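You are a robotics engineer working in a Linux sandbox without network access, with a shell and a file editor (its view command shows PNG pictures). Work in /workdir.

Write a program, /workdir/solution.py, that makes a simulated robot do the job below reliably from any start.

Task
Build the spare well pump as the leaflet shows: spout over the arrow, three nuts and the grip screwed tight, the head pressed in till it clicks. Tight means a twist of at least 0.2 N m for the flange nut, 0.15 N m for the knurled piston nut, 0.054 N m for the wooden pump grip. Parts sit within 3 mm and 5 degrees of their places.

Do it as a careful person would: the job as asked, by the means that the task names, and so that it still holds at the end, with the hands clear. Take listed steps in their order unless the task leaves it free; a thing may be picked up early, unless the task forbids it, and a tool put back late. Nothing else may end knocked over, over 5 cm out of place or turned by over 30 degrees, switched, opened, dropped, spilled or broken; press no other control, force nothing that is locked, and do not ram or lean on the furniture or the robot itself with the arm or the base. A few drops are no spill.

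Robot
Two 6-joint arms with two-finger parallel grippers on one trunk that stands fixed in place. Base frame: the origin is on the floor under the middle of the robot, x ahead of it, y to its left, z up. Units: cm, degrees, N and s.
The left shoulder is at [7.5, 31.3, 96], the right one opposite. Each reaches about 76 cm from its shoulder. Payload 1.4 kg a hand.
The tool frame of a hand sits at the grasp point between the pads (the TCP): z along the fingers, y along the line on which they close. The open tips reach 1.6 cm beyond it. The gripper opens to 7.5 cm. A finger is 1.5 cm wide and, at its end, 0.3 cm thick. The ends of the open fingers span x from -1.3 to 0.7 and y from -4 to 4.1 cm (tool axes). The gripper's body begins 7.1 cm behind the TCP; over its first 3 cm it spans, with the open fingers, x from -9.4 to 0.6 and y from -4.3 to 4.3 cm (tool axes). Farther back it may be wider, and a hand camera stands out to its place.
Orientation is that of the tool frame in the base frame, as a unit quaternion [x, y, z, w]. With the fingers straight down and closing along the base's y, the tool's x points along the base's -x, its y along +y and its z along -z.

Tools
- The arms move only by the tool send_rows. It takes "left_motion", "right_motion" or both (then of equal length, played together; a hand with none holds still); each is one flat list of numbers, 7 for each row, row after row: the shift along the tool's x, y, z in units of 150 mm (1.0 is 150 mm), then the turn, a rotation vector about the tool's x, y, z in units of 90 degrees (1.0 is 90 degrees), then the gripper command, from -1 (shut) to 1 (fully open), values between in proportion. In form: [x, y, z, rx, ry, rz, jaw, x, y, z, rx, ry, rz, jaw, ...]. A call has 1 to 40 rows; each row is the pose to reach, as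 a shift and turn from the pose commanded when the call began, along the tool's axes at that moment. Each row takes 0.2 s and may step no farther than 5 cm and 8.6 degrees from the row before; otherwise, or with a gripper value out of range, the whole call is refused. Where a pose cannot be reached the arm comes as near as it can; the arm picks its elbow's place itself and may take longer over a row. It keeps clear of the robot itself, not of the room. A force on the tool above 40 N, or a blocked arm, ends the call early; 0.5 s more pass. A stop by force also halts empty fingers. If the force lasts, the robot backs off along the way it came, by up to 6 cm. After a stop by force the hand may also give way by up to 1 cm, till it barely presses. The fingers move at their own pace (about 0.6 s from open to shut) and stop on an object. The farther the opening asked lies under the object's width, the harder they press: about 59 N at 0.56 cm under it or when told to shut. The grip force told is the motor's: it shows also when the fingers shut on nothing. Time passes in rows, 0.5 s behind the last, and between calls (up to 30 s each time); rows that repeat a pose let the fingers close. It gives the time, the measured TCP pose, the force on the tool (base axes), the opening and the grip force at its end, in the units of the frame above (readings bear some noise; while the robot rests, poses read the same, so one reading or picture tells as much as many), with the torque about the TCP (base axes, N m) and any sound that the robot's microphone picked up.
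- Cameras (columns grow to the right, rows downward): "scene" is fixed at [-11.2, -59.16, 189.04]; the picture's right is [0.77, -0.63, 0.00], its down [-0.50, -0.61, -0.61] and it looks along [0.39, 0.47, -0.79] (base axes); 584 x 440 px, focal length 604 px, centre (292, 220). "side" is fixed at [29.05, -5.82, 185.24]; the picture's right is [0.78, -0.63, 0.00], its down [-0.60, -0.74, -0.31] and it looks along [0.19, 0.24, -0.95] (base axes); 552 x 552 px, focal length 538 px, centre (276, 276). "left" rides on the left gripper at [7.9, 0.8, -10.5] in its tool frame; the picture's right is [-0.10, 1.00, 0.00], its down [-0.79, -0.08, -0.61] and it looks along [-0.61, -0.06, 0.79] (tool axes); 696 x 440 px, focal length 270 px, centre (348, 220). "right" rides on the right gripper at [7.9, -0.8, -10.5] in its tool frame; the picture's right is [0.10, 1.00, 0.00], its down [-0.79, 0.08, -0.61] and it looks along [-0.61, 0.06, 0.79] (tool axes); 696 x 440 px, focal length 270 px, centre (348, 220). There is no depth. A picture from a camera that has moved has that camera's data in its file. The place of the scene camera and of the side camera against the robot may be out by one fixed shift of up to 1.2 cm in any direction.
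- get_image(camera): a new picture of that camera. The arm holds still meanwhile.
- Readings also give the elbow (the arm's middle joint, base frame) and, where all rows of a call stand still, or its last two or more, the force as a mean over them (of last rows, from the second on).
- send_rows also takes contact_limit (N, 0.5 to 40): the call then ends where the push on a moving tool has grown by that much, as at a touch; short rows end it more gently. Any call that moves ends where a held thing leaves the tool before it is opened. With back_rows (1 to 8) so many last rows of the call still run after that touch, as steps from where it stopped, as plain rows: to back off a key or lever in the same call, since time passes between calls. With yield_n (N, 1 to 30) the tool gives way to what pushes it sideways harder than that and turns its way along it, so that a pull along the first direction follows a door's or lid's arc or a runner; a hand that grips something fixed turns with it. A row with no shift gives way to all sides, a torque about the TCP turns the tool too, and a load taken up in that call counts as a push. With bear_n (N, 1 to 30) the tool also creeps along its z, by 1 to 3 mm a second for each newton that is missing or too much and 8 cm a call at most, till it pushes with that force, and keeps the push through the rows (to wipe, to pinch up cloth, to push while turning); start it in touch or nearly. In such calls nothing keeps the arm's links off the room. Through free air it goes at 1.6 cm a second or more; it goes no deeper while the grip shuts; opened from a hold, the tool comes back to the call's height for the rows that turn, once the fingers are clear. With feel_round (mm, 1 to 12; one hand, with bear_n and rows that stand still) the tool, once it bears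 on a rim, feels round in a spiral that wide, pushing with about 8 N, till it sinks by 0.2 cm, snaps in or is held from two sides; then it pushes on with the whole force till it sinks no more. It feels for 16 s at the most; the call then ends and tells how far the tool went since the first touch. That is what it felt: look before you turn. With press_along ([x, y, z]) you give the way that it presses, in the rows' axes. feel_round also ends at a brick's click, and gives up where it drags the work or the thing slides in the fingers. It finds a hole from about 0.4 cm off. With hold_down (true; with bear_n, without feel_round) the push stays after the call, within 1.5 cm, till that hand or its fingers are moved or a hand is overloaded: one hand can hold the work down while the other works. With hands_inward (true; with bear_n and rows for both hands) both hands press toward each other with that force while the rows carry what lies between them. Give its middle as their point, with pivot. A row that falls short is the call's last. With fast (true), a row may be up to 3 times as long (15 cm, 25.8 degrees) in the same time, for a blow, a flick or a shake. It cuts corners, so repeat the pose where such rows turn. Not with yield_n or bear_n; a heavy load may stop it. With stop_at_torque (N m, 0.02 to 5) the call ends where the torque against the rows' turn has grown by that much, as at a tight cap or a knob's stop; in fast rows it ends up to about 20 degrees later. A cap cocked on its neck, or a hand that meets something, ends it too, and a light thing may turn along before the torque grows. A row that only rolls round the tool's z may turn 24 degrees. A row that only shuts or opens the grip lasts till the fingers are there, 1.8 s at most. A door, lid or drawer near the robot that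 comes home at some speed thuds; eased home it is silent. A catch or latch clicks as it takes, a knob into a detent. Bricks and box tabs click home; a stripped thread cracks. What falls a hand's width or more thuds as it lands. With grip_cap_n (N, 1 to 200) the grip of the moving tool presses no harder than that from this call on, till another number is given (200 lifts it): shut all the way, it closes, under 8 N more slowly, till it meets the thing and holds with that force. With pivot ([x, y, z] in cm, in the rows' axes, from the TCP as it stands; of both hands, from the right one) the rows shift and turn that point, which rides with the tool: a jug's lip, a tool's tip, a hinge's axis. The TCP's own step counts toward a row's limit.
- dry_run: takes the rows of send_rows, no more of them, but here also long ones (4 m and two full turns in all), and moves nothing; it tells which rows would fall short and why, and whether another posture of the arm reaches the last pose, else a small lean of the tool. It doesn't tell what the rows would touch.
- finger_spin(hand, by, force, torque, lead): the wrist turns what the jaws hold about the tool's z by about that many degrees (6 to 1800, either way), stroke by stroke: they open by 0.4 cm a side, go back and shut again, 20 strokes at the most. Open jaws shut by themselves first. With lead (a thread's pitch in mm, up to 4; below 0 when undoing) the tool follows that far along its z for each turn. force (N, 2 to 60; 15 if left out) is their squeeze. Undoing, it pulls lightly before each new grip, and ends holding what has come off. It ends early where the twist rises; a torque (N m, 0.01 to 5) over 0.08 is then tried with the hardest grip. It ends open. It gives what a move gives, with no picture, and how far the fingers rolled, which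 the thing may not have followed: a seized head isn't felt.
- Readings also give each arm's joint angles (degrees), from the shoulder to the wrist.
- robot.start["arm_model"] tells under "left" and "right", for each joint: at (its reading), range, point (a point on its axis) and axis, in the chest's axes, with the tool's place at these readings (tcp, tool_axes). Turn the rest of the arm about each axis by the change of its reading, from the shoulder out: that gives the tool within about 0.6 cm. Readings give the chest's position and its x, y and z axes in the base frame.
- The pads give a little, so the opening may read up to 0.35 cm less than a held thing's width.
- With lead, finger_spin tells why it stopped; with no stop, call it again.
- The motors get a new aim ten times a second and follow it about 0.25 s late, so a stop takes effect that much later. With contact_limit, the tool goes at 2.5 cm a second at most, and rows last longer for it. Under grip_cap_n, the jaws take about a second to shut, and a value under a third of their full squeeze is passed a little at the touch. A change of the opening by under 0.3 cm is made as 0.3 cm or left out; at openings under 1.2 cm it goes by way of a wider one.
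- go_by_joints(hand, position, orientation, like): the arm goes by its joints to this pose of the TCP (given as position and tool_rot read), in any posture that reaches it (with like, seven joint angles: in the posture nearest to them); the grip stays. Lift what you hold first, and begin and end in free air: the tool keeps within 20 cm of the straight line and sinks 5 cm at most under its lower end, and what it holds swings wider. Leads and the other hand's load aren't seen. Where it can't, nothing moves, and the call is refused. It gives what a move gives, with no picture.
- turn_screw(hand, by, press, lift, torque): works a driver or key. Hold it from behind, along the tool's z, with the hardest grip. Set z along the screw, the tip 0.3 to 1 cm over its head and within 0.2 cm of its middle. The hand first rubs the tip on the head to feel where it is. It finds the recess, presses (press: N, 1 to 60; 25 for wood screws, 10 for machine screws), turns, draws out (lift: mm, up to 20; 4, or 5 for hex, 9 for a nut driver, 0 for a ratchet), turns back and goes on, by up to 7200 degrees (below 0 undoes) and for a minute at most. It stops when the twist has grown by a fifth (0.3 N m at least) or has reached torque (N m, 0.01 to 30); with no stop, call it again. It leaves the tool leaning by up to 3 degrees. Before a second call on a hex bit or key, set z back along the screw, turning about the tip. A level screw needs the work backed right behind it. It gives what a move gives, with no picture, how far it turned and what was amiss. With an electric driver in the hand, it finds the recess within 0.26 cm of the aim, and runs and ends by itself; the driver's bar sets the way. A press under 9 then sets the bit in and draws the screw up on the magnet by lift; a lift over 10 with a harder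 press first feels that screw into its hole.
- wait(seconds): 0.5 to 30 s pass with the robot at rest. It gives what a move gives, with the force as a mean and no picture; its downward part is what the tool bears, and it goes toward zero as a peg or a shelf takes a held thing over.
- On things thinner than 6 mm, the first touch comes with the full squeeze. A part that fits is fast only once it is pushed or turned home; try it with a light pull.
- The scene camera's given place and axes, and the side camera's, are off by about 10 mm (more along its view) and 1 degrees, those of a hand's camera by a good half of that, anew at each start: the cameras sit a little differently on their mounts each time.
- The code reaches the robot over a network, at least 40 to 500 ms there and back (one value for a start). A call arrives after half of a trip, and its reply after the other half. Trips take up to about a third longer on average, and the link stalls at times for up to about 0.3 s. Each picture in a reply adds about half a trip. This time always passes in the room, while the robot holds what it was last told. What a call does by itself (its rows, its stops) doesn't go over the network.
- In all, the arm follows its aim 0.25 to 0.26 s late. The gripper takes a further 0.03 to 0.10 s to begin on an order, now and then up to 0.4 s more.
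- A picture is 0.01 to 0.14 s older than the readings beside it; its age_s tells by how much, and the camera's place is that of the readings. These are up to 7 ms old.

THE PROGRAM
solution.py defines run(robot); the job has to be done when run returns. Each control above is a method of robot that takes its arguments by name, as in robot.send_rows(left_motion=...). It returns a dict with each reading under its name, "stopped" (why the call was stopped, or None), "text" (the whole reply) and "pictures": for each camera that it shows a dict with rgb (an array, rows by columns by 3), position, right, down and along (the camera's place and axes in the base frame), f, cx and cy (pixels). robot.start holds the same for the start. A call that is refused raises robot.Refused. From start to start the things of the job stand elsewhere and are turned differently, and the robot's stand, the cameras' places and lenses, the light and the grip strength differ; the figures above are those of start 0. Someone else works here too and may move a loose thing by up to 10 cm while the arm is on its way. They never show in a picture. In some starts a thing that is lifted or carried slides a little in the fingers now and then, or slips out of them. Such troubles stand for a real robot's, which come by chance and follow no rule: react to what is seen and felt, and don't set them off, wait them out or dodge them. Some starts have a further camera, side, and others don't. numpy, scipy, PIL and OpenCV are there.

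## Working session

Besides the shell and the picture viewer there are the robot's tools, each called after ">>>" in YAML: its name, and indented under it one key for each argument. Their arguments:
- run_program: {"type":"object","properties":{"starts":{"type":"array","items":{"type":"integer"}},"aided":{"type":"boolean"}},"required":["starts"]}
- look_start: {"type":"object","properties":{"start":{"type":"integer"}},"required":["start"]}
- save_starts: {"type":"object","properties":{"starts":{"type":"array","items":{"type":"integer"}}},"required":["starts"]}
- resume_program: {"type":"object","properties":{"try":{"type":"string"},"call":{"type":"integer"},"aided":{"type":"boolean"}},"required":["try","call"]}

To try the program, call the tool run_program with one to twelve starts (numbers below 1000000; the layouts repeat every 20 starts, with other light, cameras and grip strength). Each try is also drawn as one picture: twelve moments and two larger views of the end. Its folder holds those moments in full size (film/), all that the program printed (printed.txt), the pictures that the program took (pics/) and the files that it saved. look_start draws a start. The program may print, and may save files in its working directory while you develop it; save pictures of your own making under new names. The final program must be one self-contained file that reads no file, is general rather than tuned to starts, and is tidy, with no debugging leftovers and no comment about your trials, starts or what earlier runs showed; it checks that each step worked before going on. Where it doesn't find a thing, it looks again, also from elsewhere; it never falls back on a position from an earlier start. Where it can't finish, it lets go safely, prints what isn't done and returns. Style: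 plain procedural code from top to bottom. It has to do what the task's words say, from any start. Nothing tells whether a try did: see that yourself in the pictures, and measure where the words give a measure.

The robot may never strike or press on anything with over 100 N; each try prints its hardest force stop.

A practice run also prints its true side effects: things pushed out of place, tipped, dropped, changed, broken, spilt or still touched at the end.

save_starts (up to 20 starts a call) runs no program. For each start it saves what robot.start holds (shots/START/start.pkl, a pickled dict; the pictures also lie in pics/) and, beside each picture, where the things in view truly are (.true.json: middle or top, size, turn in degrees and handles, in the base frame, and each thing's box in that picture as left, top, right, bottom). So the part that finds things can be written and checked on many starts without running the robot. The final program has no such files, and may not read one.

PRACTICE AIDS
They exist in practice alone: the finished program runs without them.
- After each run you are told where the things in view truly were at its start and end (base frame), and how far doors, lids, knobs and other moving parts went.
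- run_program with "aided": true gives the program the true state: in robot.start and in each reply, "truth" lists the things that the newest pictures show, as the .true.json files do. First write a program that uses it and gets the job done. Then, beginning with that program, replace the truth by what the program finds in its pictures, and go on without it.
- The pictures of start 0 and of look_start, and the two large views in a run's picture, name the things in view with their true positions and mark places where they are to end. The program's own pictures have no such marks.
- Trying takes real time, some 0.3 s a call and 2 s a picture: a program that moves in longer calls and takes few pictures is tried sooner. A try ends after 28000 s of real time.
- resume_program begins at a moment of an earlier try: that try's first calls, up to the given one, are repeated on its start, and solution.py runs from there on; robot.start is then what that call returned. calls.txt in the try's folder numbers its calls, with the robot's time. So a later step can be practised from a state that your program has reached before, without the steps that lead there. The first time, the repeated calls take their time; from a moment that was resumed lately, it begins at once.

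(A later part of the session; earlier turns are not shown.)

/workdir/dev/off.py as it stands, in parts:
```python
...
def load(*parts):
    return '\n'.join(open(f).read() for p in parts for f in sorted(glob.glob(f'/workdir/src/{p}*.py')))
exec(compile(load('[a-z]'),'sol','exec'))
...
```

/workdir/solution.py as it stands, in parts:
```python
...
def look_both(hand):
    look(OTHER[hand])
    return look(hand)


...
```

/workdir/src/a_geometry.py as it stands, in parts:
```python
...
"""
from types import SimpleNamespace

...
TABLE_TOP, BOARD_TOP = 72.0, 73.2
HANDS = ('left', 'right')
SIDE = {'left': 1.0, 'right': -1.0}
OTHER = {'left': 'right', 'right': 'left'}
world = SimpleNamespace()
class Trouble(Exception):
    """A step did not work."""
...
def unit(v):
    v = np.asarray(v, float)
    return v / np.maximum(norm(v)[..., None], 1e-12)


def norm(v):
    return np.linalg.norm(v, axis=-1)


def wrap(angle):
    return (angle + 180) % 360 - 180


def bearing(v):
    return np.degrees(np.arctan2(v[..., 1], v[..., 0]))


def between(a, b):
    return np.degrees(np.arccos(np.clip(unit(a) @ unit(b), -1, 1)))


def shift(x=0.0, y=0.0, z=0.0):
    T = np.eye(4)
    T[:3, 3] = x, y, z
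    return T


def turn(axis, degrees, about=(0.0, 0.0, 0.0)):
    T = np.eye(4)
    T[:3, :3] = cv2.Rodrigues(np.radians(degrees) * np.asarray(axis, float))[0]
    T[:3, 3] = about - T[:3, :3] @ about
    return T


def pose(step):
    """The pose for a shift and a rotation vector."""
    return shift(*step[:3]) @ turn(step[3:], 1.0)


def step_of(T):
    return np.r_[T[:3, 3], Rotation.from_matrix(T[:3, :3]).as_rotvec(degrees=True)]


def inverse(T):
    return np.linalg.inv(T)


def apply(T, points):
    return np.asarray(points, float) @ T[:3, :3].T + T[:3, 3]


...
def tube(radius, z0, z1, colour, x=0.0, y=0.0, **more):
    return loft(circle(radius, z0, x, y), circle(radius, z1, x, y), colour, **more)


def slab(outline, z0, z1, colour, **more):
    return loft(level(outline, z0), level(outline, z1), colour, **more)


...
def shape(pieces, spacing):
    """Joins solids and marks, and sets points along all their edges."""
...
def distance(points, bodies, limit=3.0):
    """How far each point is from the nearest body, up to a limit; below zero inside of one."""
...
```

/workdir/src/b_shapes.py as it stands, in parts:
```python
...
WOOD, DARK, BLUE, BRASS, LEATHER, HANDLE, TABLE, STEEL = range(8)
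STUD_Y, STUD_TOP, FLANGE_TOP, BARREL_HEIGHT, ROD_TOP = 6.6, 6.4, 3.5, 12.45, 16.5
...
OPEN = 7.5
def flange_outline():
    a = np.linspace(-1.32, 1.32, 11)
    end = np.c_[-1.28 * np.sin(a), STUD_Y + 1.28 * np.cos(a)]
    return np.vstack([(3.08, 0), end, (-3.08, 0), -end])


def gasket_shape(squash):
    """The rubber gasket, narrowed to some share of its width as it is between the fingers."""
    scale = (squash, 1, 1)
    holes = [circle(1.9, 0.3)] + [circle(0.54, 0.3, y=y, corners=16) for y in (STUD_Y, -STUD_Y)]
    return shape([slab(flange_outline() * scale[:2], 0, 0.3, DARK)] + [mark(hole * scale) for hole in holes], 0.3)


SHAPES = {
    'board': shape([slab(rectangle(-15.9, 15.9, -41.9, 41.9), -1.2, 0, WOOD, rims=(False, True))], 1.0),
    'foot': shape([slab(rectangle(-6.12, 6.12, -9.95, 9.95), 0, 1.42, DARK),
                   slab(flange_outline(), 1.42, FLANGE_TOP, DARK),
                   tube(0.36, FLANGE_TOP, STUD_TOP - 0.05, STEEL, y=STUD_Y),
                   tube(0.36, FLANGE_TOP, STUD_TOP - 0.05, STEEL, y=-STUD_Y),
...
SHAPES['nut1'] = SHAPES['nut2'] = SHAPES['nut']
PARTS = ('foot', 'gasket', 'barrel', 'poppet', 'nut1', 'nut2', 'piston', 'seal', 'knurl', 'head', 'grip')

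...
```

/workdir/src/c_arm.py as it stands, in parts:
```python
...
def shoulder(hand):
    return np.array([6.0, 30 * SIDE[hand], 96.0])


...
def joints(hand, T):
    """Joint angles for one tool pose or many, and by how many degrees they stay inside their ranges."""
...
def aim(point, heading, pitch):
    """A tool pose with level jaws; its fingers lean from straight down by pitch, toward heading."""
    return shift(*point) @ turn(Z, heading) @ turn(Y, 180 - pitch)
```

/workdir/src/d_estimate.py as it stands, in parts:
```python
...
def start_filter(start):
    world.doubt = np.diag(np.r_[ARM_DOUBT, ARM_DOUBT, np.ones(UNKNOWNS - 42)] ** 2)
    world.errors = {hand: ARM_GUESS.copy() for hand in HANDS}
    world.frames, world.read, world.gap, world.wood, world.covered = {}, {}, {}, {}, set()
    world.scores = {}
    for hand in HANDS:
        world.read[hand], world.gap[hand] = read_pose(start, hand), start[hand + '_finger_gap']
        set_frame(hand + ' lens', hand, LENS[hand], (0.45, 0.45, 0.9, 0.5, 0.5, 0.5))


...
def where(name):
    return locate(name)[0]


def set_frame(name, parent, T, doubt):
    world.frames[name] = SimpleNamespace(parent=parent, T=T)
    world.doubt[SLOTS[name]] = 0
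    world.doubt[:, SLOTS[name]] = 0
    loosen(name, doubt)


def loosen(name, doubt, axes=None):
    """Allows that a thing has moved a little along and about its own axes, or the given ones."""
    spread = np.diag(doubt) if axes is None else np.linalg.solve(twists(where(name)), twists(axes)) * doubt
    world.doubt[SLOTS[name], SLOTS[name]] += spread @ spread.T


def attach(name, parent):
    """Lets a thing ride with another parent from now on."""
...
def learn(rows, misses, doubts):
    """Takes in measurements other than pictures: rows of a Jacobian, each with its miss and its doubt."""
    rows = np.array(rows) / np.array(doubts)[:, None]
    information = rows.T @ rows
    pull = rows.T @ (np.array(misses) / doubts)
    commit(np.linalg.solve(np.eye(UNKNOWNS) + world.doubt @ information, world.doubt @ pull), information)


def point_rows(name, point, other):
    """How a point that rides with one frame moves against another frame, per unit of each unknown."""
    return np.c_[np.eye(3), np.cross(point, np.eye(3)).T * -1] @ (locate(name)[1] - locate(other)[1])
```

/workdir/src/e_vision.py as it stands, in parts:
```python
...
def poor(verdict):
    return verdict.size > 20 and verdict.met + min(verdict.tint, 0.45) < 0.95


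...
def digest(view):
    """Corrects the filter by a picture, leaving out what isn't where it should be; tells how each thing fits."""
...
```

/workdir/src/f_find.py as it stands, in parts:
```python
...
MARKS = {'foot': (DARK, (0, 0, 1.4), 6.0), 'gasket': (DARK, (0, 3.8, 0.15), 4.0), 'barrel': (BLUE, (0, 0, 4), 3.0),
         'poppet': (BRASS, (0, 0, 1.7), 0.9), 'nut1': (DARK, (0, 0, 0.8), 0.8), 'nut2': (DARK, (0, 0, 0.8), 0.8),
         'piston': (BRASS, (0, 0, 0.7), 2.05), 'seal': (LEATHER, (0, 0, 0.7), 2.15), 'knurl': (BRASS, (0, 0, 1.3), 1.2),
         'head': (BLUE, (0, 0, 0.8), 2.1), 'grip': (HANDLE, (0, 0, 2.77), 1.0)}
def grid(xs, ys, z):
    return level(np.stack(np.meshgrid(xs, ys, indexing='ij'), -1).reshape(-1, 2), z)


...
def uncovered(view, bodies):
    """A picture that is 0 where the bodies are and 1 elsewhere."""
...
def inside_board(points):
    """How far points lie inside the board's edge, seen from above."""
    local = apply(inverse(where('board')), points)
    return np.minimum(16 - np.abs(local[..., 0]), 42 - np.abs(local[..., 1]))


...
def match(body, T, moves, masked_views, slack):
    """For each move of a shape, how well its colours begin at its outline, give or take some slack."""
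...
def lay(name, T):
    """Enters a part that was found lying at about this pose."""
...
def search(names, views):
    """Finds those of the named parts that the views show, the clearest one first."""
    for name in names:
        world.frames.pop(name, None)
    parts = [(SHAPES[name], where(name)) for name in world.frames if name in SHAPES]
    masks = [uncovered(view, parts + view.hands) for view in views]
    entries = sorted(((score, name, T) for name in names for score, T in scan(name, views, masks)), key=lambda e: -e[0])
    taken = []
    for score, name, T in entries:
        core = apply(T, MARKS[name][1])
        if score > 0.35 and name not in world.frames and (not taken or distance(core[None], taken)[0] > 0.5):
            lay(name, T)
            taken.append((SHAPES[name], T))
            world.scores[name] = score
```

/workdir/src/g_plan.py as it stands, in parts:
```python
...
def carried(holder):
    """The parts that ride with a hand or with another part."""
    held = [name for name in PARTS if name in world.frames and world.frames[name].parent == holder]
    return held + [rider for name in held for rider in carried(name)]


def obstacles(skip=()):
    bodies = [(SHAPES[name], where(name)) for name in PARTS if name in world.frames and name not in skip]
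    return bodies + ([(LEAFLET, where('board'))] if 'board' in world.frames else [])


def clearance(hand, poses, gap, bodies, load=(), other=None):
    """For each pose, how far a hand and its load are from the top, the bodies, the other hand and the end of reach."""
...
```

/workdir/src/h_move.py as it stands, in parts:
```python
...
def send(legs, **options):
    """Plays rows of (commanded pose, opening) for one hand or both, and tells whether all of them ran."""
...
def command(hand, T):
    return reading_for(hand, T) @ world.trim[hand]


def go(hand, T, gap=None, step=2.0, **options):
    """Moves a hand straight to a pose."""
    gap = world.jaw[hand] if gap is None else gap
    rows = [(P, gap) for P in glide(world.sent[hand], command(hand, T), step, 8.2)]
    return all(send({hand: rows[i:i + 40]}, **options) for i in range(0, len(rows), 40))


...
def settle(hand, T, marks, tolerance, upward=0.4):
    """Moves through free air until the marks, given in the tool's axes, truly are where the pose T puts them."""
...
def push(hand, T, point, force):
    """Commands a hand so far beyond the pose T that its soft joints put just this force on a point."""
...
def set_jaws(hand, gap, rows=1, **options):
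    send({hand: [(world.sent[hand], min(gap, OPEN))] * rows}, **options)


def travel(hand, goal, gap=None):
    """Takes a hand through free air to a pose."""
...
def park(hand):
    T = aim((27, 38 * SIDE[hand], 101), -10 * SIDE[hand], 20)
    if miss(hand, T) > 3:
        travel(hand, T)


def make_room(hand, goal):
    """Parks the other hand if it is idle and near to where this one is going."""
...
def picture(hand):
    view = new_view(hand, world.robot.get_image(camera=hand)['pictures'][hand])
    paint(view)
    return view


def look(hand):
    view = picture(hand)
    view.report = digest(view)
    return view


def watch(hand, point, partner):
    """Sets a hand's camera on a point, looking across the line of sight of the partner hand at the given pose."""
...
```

```bash
cd /workdir && cp -r src v/src_old_1 && cat > src/i_handle.py <<'E'


# ---------------------------------------------------------------- taking and setting down

# For each grasp: the part, the point on it between the pads, its width there, how far out on the pads, the squeeze.
GRASPS = {key: SimpleNamespace(part=part, point=np.array(point, float), width=width, pads=np.array([0.15, 0, out]),
                               squeeze=squeeze, opening=min(width + 1.8, OPEN))
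          for key, part, point, width, out, squeeze in (
              ('stud1', 'foot', (0, -STUD_Y, 5.2), 0.76, 0.6, 200), ('stud2', 'foot', (0, STUD_Y, 5.2), 0.76, 0.6, 200),
              ('gasket', 'gasket', (0, 0, 0.15), 6.16, 1.2, None), ('poppet', 'poppet', (0, 0, 2.8), 1.26, 1.15, 30),
              ('barrel', 'barrel', (0, 0, 10.6), 5.56, 0.0, 200), ('nut1', 'nut1', (0, 0, 1.1), 2.62, 1.0, 30),
              ('nut2', 'nut2', (0, 0, 1.1), 2.62, 1.0, 30), ('piston', 'piston', (0, 0, 15.0), 0.78, 0.3, 200),
              ('neck', 'piston', (0, 0, 13.3), 0.78, 0.9, 200), ('shank', 'piston', (0, 0, 10.0), 0.78, 0.95, 12),
              ('disc', 'piston', (0, 0, 0.15), 4.06, 1.1, 200), ('seal', 'seal', (0, 0, 1.25), 4.24, 1.15, 15),
              ('knurl', 'knurl', (0, 0, 2.05), 2.44, 0.9, 40), ('head', 'head', (0, 0, 1.3), 5.76, 0.9, 200),
              ('grip', 'grip', (0, 0, 2.77), 2.16, 0.2, 200))}


def hold_on(key, heading, pitch):
    """The tool's pose in a part's own frame when it has that grasp."""
    return aim(GRASPS[key].point, heading, pitch) @ shift(*-GRASPS[key].pads)


def heading_of(T):
    return wrap(bearing(T[:3, 1]) - 90)


def upright(hold, point, heading):
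    """The tool's pose when a part, held as given, stands upright on a point."""
    return shift(*point) @ turn(Z, heading - heading_of(hold)) @ hold


def holds_for(key, T, pitches):
    """Ways to hold a part that is at the pose T: from all round if it stands, else with level jaws along it."""
    if T[2, 2] > 0.5:
        headings = (90, -90) if key in ('gasket', 'grip') else range(0, 360, 10)
        return [hold_on(key, heading, pitch) for pitch in pitches for heading in headings]
    return [inverse(T) @ aim(apply(T, GRASPS[key].point), bearing(T[:3, 2]) + back, pitch) @ shift(*-GRASPS[key].pads)
            for pitch in (0, 10, -10, 20, -20, 30, 40, 50) for back in (0, 180)]


def room_to_take(hand, key, poses):
    """How free a hand is at each of these poses, on its way in and on its way up."""
    name, poses = GRASPS[key].part, np.array(poses)
    bodies = obstacles([name] + carried(name))
    return np.min([clearance(hand, P, GRASPS[key].opening, bodies) + extra
                   for P, extra in ((poses, 0.3), (poses @ shift(z=-4), -0.3), (shift(z=3) @ poses, 0))], 0)


def choose_hold(key, T, pitches, rate=None):
    """The hand and the hold that suit best, both at the pose T and by rate(hand, holds) for what comes after."""
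    holds, best = np.array(holds_for(key, T, pitches)), (0, None, None)
    for hand in HANDS:
        free = room_to_take(hand, key, T @ holds)
        good = np.nonzero(free > 0.45)[0]
        if len(good):
            later = rate(hand, holds[good]) if rate else np.ones(len(good))
            scores = (np.minimum(free[good], 1.5) + joints(hand, T @ holds[good])[1].clip(max=30) / 40
                      + 2 * np.minimum(later, 1.5) - 0.3 * good / len(holds) - 9 * (later < 0.3))
            best = max(best, (scores.max(), hand, holds[good[scores.argmax()]]), key=lambda entry: entry[0])
    return best[1:]


def expect(name, *views):
    if not any(name in view.report and view.report[name].size > 20 and not poor(view.report[name]) for view in views):
        world.misses[name] = MISSES
        raise Trouble(f'the {name} is not where it should be')


def reach(hand, key, hold):
    """Brings the open fingers round a part, looking on the way."""
    grasp = GRASPS[key]
    make_room(hand, where(grasp.part) @ hold)
    travel(hand, where(grasp.part) @ hold @ shift(z=-4), grasp.opening)
    expect(grasp.part, look(hand))
    go(hand, where(grasp.part) @ hold @ shift(z=-1.5))
    view = look(hand)
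    settle(hand, where(grasp.part) @ hold, [grasp.pads], 0.13, 1.0)
    return view


def shut_on(hand, grasp, squeeze):
    set_jaws(hand, 0.0, 3, grip_cap_n=squeeze)
    if abs(world.gap[hand] + 0.15 - grasp.width) > 0.45:
        raise Trouble(f'the {grasp.part} is not between the fingers')


def take_hold(hand, key):
    """Shuts the jaws on a part, which then rides with the hand, centred between the pads."""
    grasp = GRASPS[key]
    if key == 'gasket':
        set_jaws(hand, grasp.width - 0.8, 3)
        SHAPES[key] = gasket_shape(world.gap[hand] / grasp.width)
    else:
        shut_on(hand, grasp, grasp.squeeze)
    loosen(grasp.part, (0.06, 0.4, 0.06, 3, 1, 3), where(hand) @ shift(*grasp.pads))
    attach(grasp.part, hand)
    world.grasp[hand] = grasp
    for _ in range(2):
        across = where(hand)[:3, 1]
        points = apply(where(grasp.part), grasp.point + np.outer((-0.6, 0.6), Z))
        learn([across @ point_rows(grasp.part, point, hand) for point in points],
              (where(hand)[:3, 3] - points) @ across, (0.05, 0.05))


def release(hand, parent=None):
    """Notes that a hand holds nothing any more."""
    grasp = world.grasp.pop(hand)
    if world.frames[grasp.part].parent == hand:
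        attach(grasp.part, parent)
    SHAPES['gasket'] = gasket_shape(1.0)
    loosen(grasp.part, (0.1, 0.1, 0.1, 1, 1, 1))
    return grasp


def let_go(hand, parent=None):
    set_jaws(hand, release(hand, parent).opening, 2, grip_cap_n=200)
    withdraw(hand)


def withdraw(hand):
    world.trim[hand] = np.eye(4)
    go(hand, where(hand) @ shift(z=-4))


def slacken(hand, amount=1.0):
    """Allows that the held part has slid or swung between the pads."""
    grasp = world.grasp[hand]
    loosen(grasp.part, np.array((0.15, 0.02, 0.15, 0.4, 4, 0.4)) * amount, where(hand) @ shift(*grasp.pads))


def pick(hand, key, hold):
    reach(hand, key, hold)
    take_hold(hand, key)
    go(hand, shift(z=3.5) @ where(hand))
    slacken(hand)
    expect(GRASPS[key].part, look(hand))


def take_from(hand, key, heading, pitch):
    """Takes hold of an upright part with the fingers toward heading; the other hand lets go of it."""
    name = GRASPS[key].part
    giver = world.frames[name].parent
    reach(hand, key, hold_on(key, heading - bearing(where(name)[:3, 0]), pitch))
    take_hold(hand, key)
    if giver in HANDS:
        let_go(giver)
        slacken(hand)
        look_both(hand)


def spare_spots(name):
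    """Free spots on the board, the handiest first."""
    spots = apply(where('board'), grid(np.arange(-12.5, 12, 2.5), np.arange(-38, 39, 2.5), 0))
    free = distance(spots + Z, obstacles([name] + carried(name)) + world.reserved, 12)
    far = np.min([norm((spots - shoulder(hand))[:, :2]) for hand in HANDS], 0)
    scores = free.clip(max=8) - 0.15 * np.abs(far - 40) - 0.04 * norm(spots - where(name)[:3, 3])
    order = np.argsort(-scores)
    return spots[order[(free > MARKS[name][2] + 2)[order]]]


def set_down(hand, wanted=None):
    """Sets the held part down on a free spot, if possible at a pose T for which wanted(T) holds."""
    name = world.grasp[hand].part
    ways = [np.eye(4)] + [shift(z=1.2) @ turn(Y, angle) for angle in (90, -90) if name == 'knurl']
    hold = upright(inverse(world.frames[name].T), (0, 0, 0), 0)
    choices = []
    for spot in spare_spots(name)[:150]:
        poses = np.array([shift(*spot) @ turn(Z, angle) @ way for way in ways for angle in range(0, 360, 15)])
        free = room_to_take(hand, name, poses @ hold)
        order = np.argsort(-np.minimum(free, 1) - joints(hand, poses @ hold)[1] / 100)
        choices += [poses[i] for i in order if free[i] > 0.4][:12:2 if name == 'knurl' else 12]
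        if len(choices) > 150:
            break
    if not choices:
        raise Trouble(f'there is no place to set the {name} down')
    T = next((T for T in choices if wanted is None or wanted(T)), choices[0])
    make_room(hand, T @ hold)
    travel(hand, shift(z=2) @ T @ hold)
    slacken(hand)
    expect(name, look(hand))
    hold = upright(inverse(world.frames[name].T), (0, 0, 0), 0)
    settle(hand, shift(z=0.5) @ T @ hold, [world.grasp[hand].pads], 0.2, 1.0)
    go(hand, shift(z=-0.15) @ T @ hold, step=0.3)
    let_go(hand)
    lay(name, T @ turn(Z, -heading_of(inverse(where(name)) @ where(hand))))
    expect(name, look(hand))


def move_aside(name, wanted):
    hand, hold = choose_hold(name, where(name), SEATS[name].pitches + (25, 15))
    if hand is None:
        raise Trouble(f'the {name} is out of reach')
    pick(hand, name, hold)
    set_down(hand, wanted)


def stand_piston(wanted):
    """Raises the lying piston by its rod, which turns between the lightly shut pads, and stands it on the board."""
    T = where('piston')
    rim, point = apply(T, unit(T[2, :3] * (-1, -1, 0)) * 2.03), apply(T, GRASPS['shank'].point)
    arc = [turn(unit(np.cross(T[:3, 2], Z)), share * between(T[:3, 2], Z), rim) for share in np.linspace(0, 1, 16)]
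    shifts = [shift(*apply(A, point) - point) for A in arc]
    shifts.append(shift(z=4) @ shifts[-1])

    def rate(hand, holds):
        return np.min([clearance(hand, S @ T @ holds, 1.0, obstacles(['piston']) + [(DISC, A @ T)])
                       - 2 * (T @ holds)[:, 2, 2] ** 8 * 0.3 for S, A in zip(shifts[1::3], arc[1::3] + arc[-1:])], 0)

    hand, hold = choose_hold('shank', T, (), rate)
    if hand is None:
        raise Trouble('the piston is out of reach')
    reach(hand, 'shank', hold)
    take_hold(hand, 'shank')
    start = where(hand)
    send({hand: [(command(hand, S @ start), 0.0) for S in shifts + shifts[-1:] * 3]})
    set_jaws(hand, 0.0, 3, grip_cap_n=200)
    hanging = shift(*apply(where(hand), GRASPS['shank'].pads) - GRASPS['shank'].point)
    set_frame('piston', hand, inverse(where(hand)) @ hanging, (0.05, 0.05, 0.3, 0.5, 0.5, 0.1))
    slacken(hand, 2)
    expect('piston', look(hand))
    set_down(hand, wanted)


# ---------------------------------------------------------------- fitting parts together

# For each part: what it goes on and where it enters that, how far down it ends, how closely it has to be lined up,
# and the pitches and the headings, for the left hand, that suit for it.
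SEATS = {name: SimpleNamespace(base=base, point=point, home=home, tolerance=tolerance, pitches=pitches, headings=headings)
         for name, base, point, home, tolerance, pitches, headings in (
             ('gasket', 'foot', (0, 0, STUD_TOP), 2.9, 0.07, (35, 25, 45), (-90,)),
             ('poppet', 'foot', (0, 0, FLANGE_TOP), 1.54, 0.08, (40, 30, 50), (-50, -70, -30)),
             ('barrel', 'foot', (0, 0, STUD_TOP), 2.6, 0.07, (45, 55, 35, 65), (-50,)),
             ('nut1', 'foot', (0, -STUD_Y, STUD_TOP), 1.8, 0.06, (50, 45, 40), (-55, -70, -40)),
             ('nut2', 'foot', (0, STUD_Y, STUD_TOP), 1.8, 0.06, (50, 45, 40), (-55, -70, -40)),
             ('piston', 'barrel', (0, 0, BARREL_HEIGHT), 10.2, 0.08, (70, 60, 80), (-45, -30, -60)),
             ('seal', 'piston', (0, 0, ROD_TOP), 15.05, 0.07, (45, 35, 55), (-45, -30, -60)),
             ('knurl', 'piston', (0, 0, ROD_TOP), 14.81, 0.06, (50, 40, 55), (-45, -30, -60)),
             ('head', 'piston', (0, 0, ROD_TOP), 6.85, 0.06, (45, 35, 55), (-40, -30, -55)),
             ('grip', 'piston', (0, 0, ROD_TOP), 1.42, 0.06, (45, 40, 50, 35), (-45, -55, -35)))}


def entry(name):
    return apply(where(SEATS[name].base), SEATS[name].point)


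def depth_of(name):
    return (entry(name) - where(name)[:3, 3]) @ where(SEATS[name].base)[:3, 2]


def on_seat(name):
    """Tells whether a part has entered its seat."""
    return (name in SEATS and SEATS[name].base in world.frames and name in world.frames
            and norm((where(name)[:3, 3] - entry(name))[:2]) < 0.6 and 0.2 < depth_of(name) < SEATS[name].home + 0.6)


def seat(name, depth, doubt):
    """Enters a part as sitting at some depth on its seat."""
    set_frame(name, SEATS[name].base, shift(*SEATS[name].point) @ shift(z=-depth), doubt)


def over_seat(name, hold, heading, height):
    """The tool's pose when a part, held as given, is at some height over its entry, the fingers toward heading."""
    T = upright(hold, entry(name) + height * Z, heading)
    if name in ('gasket', 'barrel'):
        period = 360 if name == 'barrel' else 180
        skew = bearing(where('foot')[:3, 0]) - bearing((T @ inverse(hold))[:3, 0])
        T = turn(Z, (skew + period / 2) % period - period / 2, entry(name)) @ T
    return T


def held_at(name, heading, height):
    return over_seat(name, inverse(world.frames[name].T), heading, height)


def holes(name):
    """The points of a held part that have to meet their counterparts, in the tool's axes."""
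    ys = (STUD_Y, -STUD_Y) if name in ('gasket', 'barrel') else (0,)
    return apply(world.frames[name].T, [(0, y, 0) for y in ys])


def plan_fetch(name, T):
    """The hand, the hold and the heading at the seat for a part that is at the pose T, or None."""
    bodies = obstacles([name] + carried(name) + ['piston'] * (SEATS[name].base == 'piston'))
    lowest = {'nut1': 0.8, 'nut2': 0.8, 'seal': 6.5, 'knurl': 6.0}.get(name, SEATS[name].home)

    def rates(hand, holds):
        return np.array([np.min([clearance(hand, [over_seat(name, hold, heading * SIDE[hand], height) for hold in holds],
                                           GRASPS[name].opening, bodies) + extra
                                 for height, extra in ((2, 0), (-lowest, 0.8))], 0).clip(max=1.5) - 0.05 * i
                         for i, heading in enumerate(SEATS[name].headings)])

    hand, hold = choose_hold(name, T, SEATS[name].pitches, lambda hand, holds: rates(hand, holds).max(0))
    return hand and (hand, hold, SEATS[name].headings[rates(hand, [hold]).argmax()] * SIDE[hand])


def fetch(name):
    """Takes a part and brings it over its seat, with the other hand's camera on it; gives hand and heading."""
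    if name == 'piston' and where(name)[2, 2] < 0.5:
        stand_piston(lambda T: plan_fetch(name, T))
    for _ in range(3):
        plan = plan_fetch(name, where(name))
        if plan:
            break
        move_aside(name, lambda T: plan_fetch(name, T))
    else:
        raise Trouble(f'no hand can bring the {name} to its place')
    hand, hold, heading = plan
    pick(hand, name, hold)
    make_room(hand, held_at(name, heading, 2))
    travel(hand, held_at(name, heading, 2))
    watch(OTHER[hand], entry(name), where(hand))
    slacken(hand)
    expect(name, *look_both(hand))
    return hand, heading


def enter(hand, name, heading, depths=(0.7,)):
    """Lines a held part up over its seat with both cameras and lets it in by the first few millimetres."""
    tolerance = SEATS[name].tolerance
    for _ in range(5):
        for _ in range(5):
            settle(hand, held_at(name, heading, 0.35), holes(name), 0.8 * tolerance)
            look_both(hand)
            misses = apply(held_at(name, heading, 0.35), holes(name)) - apply(where(hand), holes(name))
            if norm(misses * (1, 1, 0.3)).max() < tolerance:
                break
        for depth in depths:
            go(hand, held_at(name, heading, -depth), step=0.15)
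            slacken(hand)
            look_both(hand)
            if (apply(where(hand), holes(name))[:, 2] > entry(name)[2] - depth + 0.4).any():
                break
        else:
            return
        go(hand, held_at(name, heading, 0.8), step=0.3)
        slacken(hand)
        look_both(hand)
    raise Trouble(f'the {name} does not go in')


def bring_in(name):
    """Ends with a part in a hand and entered into its seat; gives hand and heading."""
    if on_seat(name):
        hand, hold = choose_hold(name, where(name), SEATS[name].pitches,
                                 lambda hand, holds: np.array([1.5 - abs(heading_of(where(name) @ hold) + 50 * SIDE[hand]) / 60
                                                               for hold in holds]))
        if hand is None:
            raise Trouble(f'the {name} is out of reach')
        reach(hand, name, hold)
        take_hold(hand, name)
        watch(OTHER[hand], entry(name), where(hand))
        return hand, heading_of(where(hand))
    hand, heading = fetch(name)
    enter(hand, name, heading, (0.7, 2.1) if carried(name) else (0.7,))
    return hand, heading
E
cat > src/j_screw.py <<'E'


# ---------------------------------------------------------------- screwing

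def find_on_seat(name, views):
    """Finds how far down its stud or rod a part sits, and lets it ride with that from now on."""
    depths = np.arange(SEATS[name].home - 1.6, SEATS[name].home + 0.3, 0.05)
    scores = match(SHAPES[name], where(SEATS[name].base) @ shift(*SEATS[name].point), -np.outer(depths, Z),
                   [(view, uncovered(view, view.hands)) for view in views], 0.05)
    seat(name, depths[scores.argmax()], (0.03, 0.03, 0.1, 1, 1, 0.1))
    for view in views:
        view.report = digest(view)
    expect(name, *views)


def plan_strokes(hand, key, pitches):
    """The hold and the widest free range of headings for turning a part clockwise about its upright axis."""
    name, other = GRASPS[key].part, where(OTHER[hand]) if carried(OTHER[hand]) else None
    headings, bodies, best = np.arange(130, -131, -5), obstacles([name, 'seal'] if name == 'knurl' else [name]), (0, None)
    for pitch in pitches:
        job = SimpleNamespace(key=key, hold=hold_on(key, 0, pitch), gap=GRASPS[key].width + 1.4)
        poses = np.array([stroke_pose(job, heading) for heading in headings])
        sunk = shift(z=0 if name == 'piston' else depth_of(name) - SEATS[name].home) @ poses
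        free = np.minimum(*(clearance(hand, P, job.gap, bodies, other=other) for P in (poses, sunk)))
        free[1:][np.abs(np.diff(joints(hand, poses)[0][:, :3], axis=0)).max(1) > 7] = 0
        for count in range(5, 18):
            room = np.lib.stride_tricks.sliding_window_view(free, count).min(1)
            score = count + 10 * min(room.max(), 0.7) + min(room.max(), 2)
            if room.max() > 0.2 and score > best[0]:
                windows = np.nonzero(room > room.max() - 0.08)[0]
                job.first = headings[windows[len(windows) // 2]]
                job.last = job.first - 5 * (count - 1)
                best = (score, job)
    if best[1] is None:
        raise Trouble(f'the {hand} hand has no room to turn the {name}')
    return best[1]


def stroke_pose(job, heading):
    grasp = GRASPS[job.key]
    return shift(*apply(where(grasp.part), grasp.point) - grasp.point + 0.3 * Z) @ turn(Z, heading) @ job.hold


def sweep(hand, job, start, end, gap, count=5):
    """Rows that work the jaws and then take a hand round the job's axis, easing in and out."""
    shares = (1 - np.cos(np.linspace(0, np.pi, count + 1))) / 2
    return [(command(hand, stroke_pose(job, start + share * (end - start))), gap) for share in shares]


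def begin_strokes(hand, job):
    middle = (job.first + job.last) / 2
    travel(hand, stroke_pose(job, middle) @ shift(z=-3), job.gap)
    expect(GRASPS[job.key].part, look(hand))
    settle(hand, stroke_pose(job, middle), [GRASPS[job.key].pads], 0.15, 1.0)
    world.trim[hand] = pose(step_of(world.trim[hand]) * (0.5, 0.5, 0.5, 0, 0, 0))
    send({hand: sweep(hand, job, middle, job.first, job.gap)}, fast=True)


def three_strokes(jobs):
    """Turns parts on by three quick strokes, with one hand or with both; after a stop the hands begin anew."""
    legs = {}
    for hand, job in jobs.items():
        shut = 0.1 if job.key == 'neck' else GRASPS[job.key].width - 0.35
        legs[hand] = 3 * (sweep(hand, job, job.first, job.last, shut) + sweep(hand, job, job.last, job.first, job.gap))
    if not send(legs, fast=True):
        for hand, job in jobs.items():
            set_jaws(hand, job.gap, 2)
            go(hand, shift(z=0.3) @ where(hand) @ shift(z=-3))
            look(hand)
        for hand, job in jobs.items():
            begin_strokes(hand, job)


def run_down(jobs):
    """Turns nuts down their threads until they sink no farther."""
    depths = {hand: [] for hand in jobs}
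    for hand, job in jobs.items():
        begin_strokes(hand, job)
    while jobs:
        three_strokes(jobs)
        for hand, job in list(jobs.items()):
            loosen(job.key, (0, 0, 0.1, 0, 0, 0))
            if OTHER[hand] in world.grasp:
                slacken(OTHER[hand], 0.5)
            look(hand)
            depths[hand].append(depth_of(job.key))
            stalled = len(depths[hand]) > 3 and depths[hand][-1] < max(depths[hand][:-3]) + 0.05
            if stalled and depths[hand][-1] < SEATS[job.key].home - 0.25:
                raise Trouble(f'the {job.key} does not run down its thread')
            if stalled or depths[hand][-1] > SEATS[job.key].home - 0.02:
                jobs = {other: jobs[other] for other in jobs if other != hand}


def twist_on(hand):
    return world.reply[hand + '_wrist_torque'][2]


def tighten(hand, job, twist):
    """Slow strokes with the hardest grip, whose pads slip before a thread suffers, until three have met this twist."""
    end, felt = max(job.last, job.first - 55), []
    while sum(value > twist for value in felt) < 3:
        if len(felt) == 20:
            raise Trouble(f'the {job.key} does not get tight')
        go(hand, stroke_pose(job, job.first), job.gap)
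        shut_on(hand, GRASPS[job.key], 200)
        rows = sweep(hand, job, job.first, end, 0.0, 10)
        send({hand: rows + rows[-1:] * 3})
        loaded = twist_on(hand)
        set_jaws(hand, job.gap, 4)
        felt.append(loaded - twist_on(hand))
        go(hand, stroke_pose(job, end))
        send({hand: sweep(hand, job, end, job.first, job.gap)}, fast=True)
        loosen(job.key, (0, 0, 0.03, 0, 0, 0))
        if OTHER[hand] in world.grasp:
            slacken(OTHER[hand], 0.5)
        look(hand)
    if depth_of(job.key) < SEATS[job.key].home - 0.25:
        raise Trouble(f'the {job.key} is stuck above its seat')
    withdraw(hand)
E
cat > src/k_foot.py <<'E'


# ---------------------------------------------------------------- bringing the foot within reach of both hands

SMALL_PARTS = ('poppet', 'nut1', 'nut2', 'piston', 'seal', 'knurl')
BEST_PLACE = np.array([50.0, 1.0, BOARD_TOP])
# Drawn by a stud, the foot turns about a point this far along the line of its studs; the pull that it takes.
TRAIL, PULL = 18.0, 11.0


def foot_goal():
    """The pose nearest to the best place at which the foot is free on the board, its arrow toward the robot."""
    outline, bodies = SHAPES['foot'].at[::10] * (-1, -1, 0), obstacles(SMALL_PARTS + ('foot',))
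    spots = grid(np.arange(46, 70), np.arange(-12, 25), BOARD_TOP)
    for spot in spots[np.argsort(norm(spots - BEST_PLACE))]:
        if inside_board(outline + spot).min() > 0 and distance(outline + spot + 2 * Z, bodies, 6).min() > 4.5:
            return shift(*spot) @ turn(Z, 180)
    raise Trouble('there is no room for the foot')


def dragged(T, key, way):
    """The poses through which the foot goes when a stud is drawn along a straight way."""
    poses, count = [T], int(norm(way)) + 1
    for _ in range(count):
        stud = apply(poses[-1], GRASPS[key].point)
        line = unit((stud - poses[-1][:3, 3]) * (1, 1, 0))
        angle = np.degrees(np.cross(line, way / count)[2] / TRAIL)
        poses.append(shift(*way / count) @ turn(Z, angle, stud) @ poses[-1])
    return poses


def next_drag(T, goal):
    """Which stud to draw next and along what way, or None if the foot is near enough to its goal."""
    skew = wrap(bearing(goal[:3, 0]) - bearing(T[:3, 0]))
    if abs(skew) < 8 and norm((goal - T)[:2, 3]) < 2:
        return None
    ahead = goal @ turn(Z, np.clip(skew, -50, 50) - skew)
    ways = {key: (apply(ahead, GRASPS[key].point) - apply(T, GRASPS[key].point)) * (1, 1, 0) for key in ('stud1', 'stud2')}
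    for key, way in ways.items():
        across = np.cross(Z, unit((apply(T, GRASPS[key].point) - T[:3, 3]) * (1, 1, 0)))
        way += across * np.clip(skew / 15, -5, 5) * (abs(skew) > 30)
    key = max(ways, key=lambda key: norm(ways[key]))
    return key, ways[key] * min(1, 12 / norm(ways[key]))


def foot_track(goal):
    poses = [where('foot')]
    for _ in range(20):
        drag = next_drag(poses[-1], goal)
        if drag:
            poses += dragged(poses[-1], *drag)[2::2]
    return [(SHAPES['foot'], T) for T in poses + [goal]]


def in_the_way(name, T, track, goal):
    points = apply(T, SHAPES[name].at[::5])
    points[:, 2] = BOARD_TOP + 0.7
    tall = name == 'piston' and T[2, 2] > 0.5
    return distance(points, track, 9).min() < (8 if tall else 2) or tall and norm(((T - goal)[:2, 3]) / (1, 1.4)) < 20


def drag(key, way):
    """Draws the foot by a stud, and finds how it has turned."""
    poses, point = dragged(where('foot'), key, way), GRASPS[key].point

    def rate(hand, holds):
        return np.min([clearance(hand, shift(*apply(T, point) - apply(poses[0], point)) @ poses[0] @ holds,
                                 GRASPS[key].opening, obstacles(['foot']) + [(FAR_STUD[key], T)]) - 0.5
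                       for T in (poses[0], poses[len(poses) // 2], poses[-1])], 0)

    hand, hold = choose_hold(key, poses[0], (40, 30, 50, 60), rate)
    if hand is None:
        return False
    reach(hand, key, hold)
    shut_on(hand, GRASPS[key], 200)
    start, stud = where(hand), apply(where('foot'), point)
    steps = np.linspace(0, 1, int(norm(way) / 0.7) + 2)
    for share, pull in ((steps[:1], PULL), (steps[1:], PULL), (steps[-1:], 0)):
        if not push(hand, [(shift(*way * s) @ start, stud + way * s) for s in share], pull * unit(way)):
            break
    moved = (where(hand) - start)[:3, 3] * (1, 1, 0)
    set_jaws(hand, GRASPS[key].opening, 2)
    go(hand, shift(z=3) @ where(hand) @ shift(z=-5))
    view, guess = picture(hand), dragged(where('foot'), key, moved)[-1]
    moves, masked = grid(*[np.arange(-1.5, 1.6, 0.3)] * 2, 0), [(view, uncovered(view, view.hands))]
    turned = [turn(Z, angle, stud + moved) @ guess for angle in range(-24, 25, 3)]
    scores = np.array([match(SHAPES['foot'], T, moves, masked, 0.15) for T in turned])
    i, j = np.unravel_index(scores.argmax(), scores.shape)
    lay('foot', shift(*moves[j]) @ turned[i])
    view.report = digest(view)
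    expect('foot', view)
    return True


def place_foot():
    goal = foot_goal()
    for _ in range(40):
        track = foot_track(goal)
        world.reserved = world.fixtures + track[::3] + track[-1:]
        blocking = [name for name in SMALL_PARTS if in_the_way(name, where(name), track, goal)]
        if blocking:
            name = min(blocking, key=lambda name: where(name)[0, 3] - 50 * (name == 'piston'))
            shift_part = stand_piston if name == 'piston' and where(name)[2, 2] < 0.5 else partial(move_aside, name)
            shift_part(lambda T: not in_the_way(name, T, [(body, P @ shift()) for body, P in track], goal))
        elif next_drag(where('foot'), goal):
            key, way = next_drag(where('foot'), goal)
            other = 'stud1' if key == 'stud2' else 'stud2'
            if not (drag(key, way) or drag(key, way / 2) or drag(other, 6 * unit((goal - where('foot'))[:3, 3]))):
                raise Trouble('the foot is out of reach')
        else:
            world.reserved = world.fixtures
            return
    raise Trouble('the foot does not get to its place')
E
cat > src/l_steps.py <<'E'


# ---------------------------------------------------------------- the steps of the leaflet

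def lay_in(name):
    """Lowers the gasket, the poppet or the barrel onto the foot."""
    hand, heading = bring_in(name)
    go(hand, held_at(name, heading, -SEATS[name].home), step=0.4)
    let_go(hand, 'foot')
    loosen(name, (0.1, 0.1, 0.3, 1, 1, 1))
    expect(name, *look_both(hand))
    if not on_seat(name) or depth_of(name) < SEATS[name].home - 0.25 or between(where(name)[:3, 2], Z) > 5:
        raise Trouble(f'the {name} does not sit right')
    world.covered |= {'gasket': {'gasket'}, 'barrel': {'poppet'}}.get(name, set())


def put_on_nut(name):
    if name == 'nut1' and 'nut2' in world.frames and where('nut1')[1, 3] < where('nut2')[1, 3] and not on_seat('nut2'):
        left, right = where('nut2'), where('nut1')
        lay('nut1', left)
        lay('nut2', right)
    if not on_seat(name):
        hand, _ = bring_in(name)
        let_go(hand, 'foot')
        find_on_seat(name, [picture(hand) for hand in HANDS])


def tighten_nuts():
    jobs = {hand: plan_strokes(hand, name, (60, 65, 55, 50, 45)) for hand, name in zip(HANDS, ('nut1', 'nut2'))}
    for group in [jobs] if not world.failures['tighten the flange nuts'] else [{hand: jobs[hand]} for hand in HANDS]:
        run_down(group)
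        for hand, job in group.items():
            tighten(hand, job, 0.23)


def lower_piston(hand, heading):
    go(hand, held_at('piston', heading, 0.2 - SEATS['piston'].home), step=0.6)
    slacken(hand)
    look_both(hand)
    if depth_of('piston') < SEATS['piston'].home - 1:
        raise Trouble('the piston does not go down the barrel')
    let_go(hand, 'barrel')
    seat('piston', SEATS['piston'].home, (0.15, 0.15, 0.03, 0.5, 0.5, 0.1))
    world.covered |= set(carried('piston'))
    expect('piston', *look_both(hand))


def insert_piston():
    lower_piston(*bring_in('piston'))


def piston_may_lean():
    loosen('piston', (0.1, 0.1, 0, 0.3, 0.3, 0))


def thread_on(name, depth):
    """Lets the seal or the knurled nut down the rod as far as the barrel's mouth, and lets it slide on from there."""
    hand, heading = bring_in(name)
    go(hand, upright(inverse(world.frames[name].T), entry('piston') + 0.3 * Z, heading), step=0.4)
    slacken(hand)
    piston_may_lean()
    look_both(hand)
    if depth_of(name) < 5:
        raise Trouble(f'the {name} does not slide down the rod')
    go(hand, upright(inverse(world.frames[name].T), entry('piston') - 0.3 * Z, heading), step=0.2)
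    let_go(hand, 'piston')
    seat(name, depth, (0.05, 0.05, 0.1, 1, 1, 0.1))
    world.covered.add(name)
    piston_may_lean()
    look_both(hand)


def raise_piston(hand, height):
    heading = heading_of(where(hand))
    go(hand, held_at('piston', heading, height), step=0.8)
    settle(hand, shift(z=height + depth_of('piston')) @ where(hand), [world.grasp[hand].pads], 0.25, 1.0)
    slacken(hand)


def tighten_knurl():
    """Runs the nut down while a hand holds the rod, and tightens it while a hand holds the piston's disc."""
    take_from('right', 'piston', 70, 85)
    raise_piston('right', -0.9)
    watch('left', apply(where('piston'), (0, 0, 3)), where('right'))
    look_both('right')
    world.covered -= {'seal', 'knurl'}
    view = picture('left')
    find_on_seat('knurl', [view])
    expect('seal', view)
    run_down({'left': plan_strokes('left', 'knurl', (90, 80))})
    withdraw('left')
    raise_piston('right', 2.6)
    look_both('right')
    take_from('left', 'disc', -65, 90)
    job = plan_strokes('right', 'knurl', (80, 90, 70))
    begin_strokes('right', job)
    tighten('right', job, 0.17)
    return_piston()


def return_piston():
    take_from('right', 'piston', 60, 85)
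    watch('left', entry('piston'), where('right'))
    enter('right', 'piston', 60, (0.7, 2.1))
    lower_piston('right', 60)


def press_head():
    hand, heading = bring_in('head')

    def over_mouth(height):
        return upright(inverse(world.frames['head'].T), entry('piston') + height * Z, heading)

    if depth_of('head') < 5.5:
        go(hand, over_mouth(0.5), step=0.4)
        watch(OTHER[hand], entry('piston'), where(hand))
        for _ in range(2):
            slacken(hand)
            piston_may_lean()
            look_both(hand)
            settle(hand, over_mouth(0.3), holes('head'), 0.06)
        go(hand, over_mouth(-0.5), step=0.15)
    for force in (12, 19, 25, 29, 33):
        if not world.clicked:
            push(hand, [(over_mouth(-0.5), entry('piston'))], -force * Z)
    push(hand, [(over_mouth(-0.5), entry('piston'))], 0 * Z)
    let_go(hand, 'barrel')
    loosen('head', (0.1, 0.1, 0.3, 1, 1, 0))
    expect('head', *look_both(hand))
    if not world.clicked or depth_of('head') < SEATS['head'].home - 0.25 or between(where('head')[:3, 2], Z) > 4:
        raise Trouble('the head has not clicked home')


def twist_grip(hand, holder):
    """Bears down on the grip and turns it against the held rod; gives the twist that this takes."""
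    T, point, twists_felt = where(hand), where('grip')[:3, 3], []
    for squeezed, force in ((False, 0), (True, 14)):
        if squeezed:
            shut_on(holder, GRASPS['neck'], 200)
        for angle in (0, -12, -24):
            push(hand, [(turn(Z, angle, point) @ T, point)], -force * Z)
        twists_felt.append(twist_on(hand))
        set_jaws(holder, GRASPS['neck'].width + 1.4, 2)
        push(hand, [(turn(Z, angle, point) @ T, point) for angle in (-24, 0)], 0 * Z)
    return twists_felt[1] - twists_felt[0]


def screw_on_grip():
    """Holds the grip on the rod while the other hand turns the rod into it."""
    hand, heading = bring_in('grip')
    other = OTHER[hand]
    go(hand, held_at('grip', heading, -1.3), step=0.15)
    slacken(hand)
    piston_may_lean()
    look_both(hand)
    job = plan_strokes(other, 'neck', (92, 85))
    job.first, job.last = job.last, job.first
    for rounds in (7, 3, 3, 3):
        begin_strokes(other, job)
        for _ in range(rounds * 80 // (job.last - job.first)):
            three_strokes({other: job})
        go(other, stroke_pose(job, (job.first + job.last) / 2))
        twist = twist_grip(hand, other)
        withdraw(other)
        go(hand, held_at('grip', heading, -SEATS['grip'].home - 0.3), step=0.2)
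        slacken(hand)
        look(other)
        if twist > 0.06 and depth_of('grip') > SEATS['grip'].home - 0.15:
            break
    else:
        raise Trouble('the grip does not get tight')
    let_go(hand, 'barrel')
    skew = (bearing(where('foot')[:3, 0]) - bearing(where('grip')[:3, 0]) + 90) % 180 - 90
    middle, skew = (job.first + job.last) / 2, np.clip(skew, -80, 80)
    park(hand)
    go(other, stroke_pose(job, middle))
    send({other: sweep(other, job, middle, middle - skew / 2, job.gap, 8)})
    shut_on(other, GRASPS['neck'], 30)
    send({other: sweep(other, job, middle - skew / 2, middle + skew / 2, 0.0, 16)})
    set_jaws(other, job.gap, 2, grip_cap_n=200)
    world.frames['grip'].T = world.frames['grip'].T @ turn(Z, skew)
    withdraw(other)


STEPS = (('bring the foot within reach', ('foot',) + SMALL_PARTS, place_foot),
         ('lay the gasket on', ('gasket',), partial(lay_in, 'gasket')),
         ('put the poppet in', ('poppet',), partial(lay_in, 'poppet')),
         ('set the barrel on', ('barrel',), partial(lay_in, 'barrel')),
         ('put the first flange nut on', ('nut1',), partial(put_on_nut, 'nut1')),
         ('put the second flange nut on', ('nut2',), partial(put_on_nut, 'nut2')),
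         ('tighten the flange nuts', (), tighten_nuts),
         ('put the piston in', ('piston',), insert_piston),
         ('put the seal on', ('seal',), partial(thread_on, 'seal', SEATS['seal'].home)),
         ('put the knurled nut on', ('knurl',), partial(thread_on, 'knurl', 14.1)),
         ('tighten the knurled nut', (), tighten_knurl),
         ('press the head in', ('head',), press_head),
         ('screw the grip on', ('grip',), screw_on_grip))
E
python - <<'E'
def sub(f,a,b,c=1):
    f='/workdir/src/'+f; s=open(f).read(); assert a in s,(f,a); open(f,'w').write(s.replace(a,b) if c==0 else s.replace(a,b,c))
sub('a_geometry.py','from types import','from collections import Counter\nfrom functools import partial\nfrom types import')
sub('b_shapes.py',"PARTS = (","""DISC = shape([tube(2.03, 0, 1.39, BRASS)], 5.0)
FAR_STUD = {key: shape([tube(1.3, 0, STUD_TOP, STEEL, y=y), slab(flange_outline(), 0, FLANGE_TOP, DARK)], 5.0)
            for key, y in (('stud1', STUD_Y), ('stud2', -STUD_Y))}
PARTS = (""")
sub('d_estimate.py',"    world.scores = {}\n","")
sub('f_find.py',"            world.scores[name] = score\n\n","")
E
sed -n '1,200p' src/h_move.py | grep -n "def " 
```

```text
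10:def note(reply):
17:def send(legs, **options):
34:def command(hand, T):
38:def go(hand, T, gap=None, step=2.0, **options):
45:def miss(hand, T):
51:def settle(hand, T, marks, tolerance, upward=0.4):
63:def push(hand, T, point, force):
74:def set_jaws(hand, gap, rows=1, **options):
78:def travel(hand, goal, gap=None):
90:def park(hand):
96:def make_room(hand, goal):
105:def picture(hand):
111:def look(hand):
117:def watch(hand, point, partner):
145:def face_arrow(views):
160:def look_round():
172:def survey(views):
187:def begin(robot):
```

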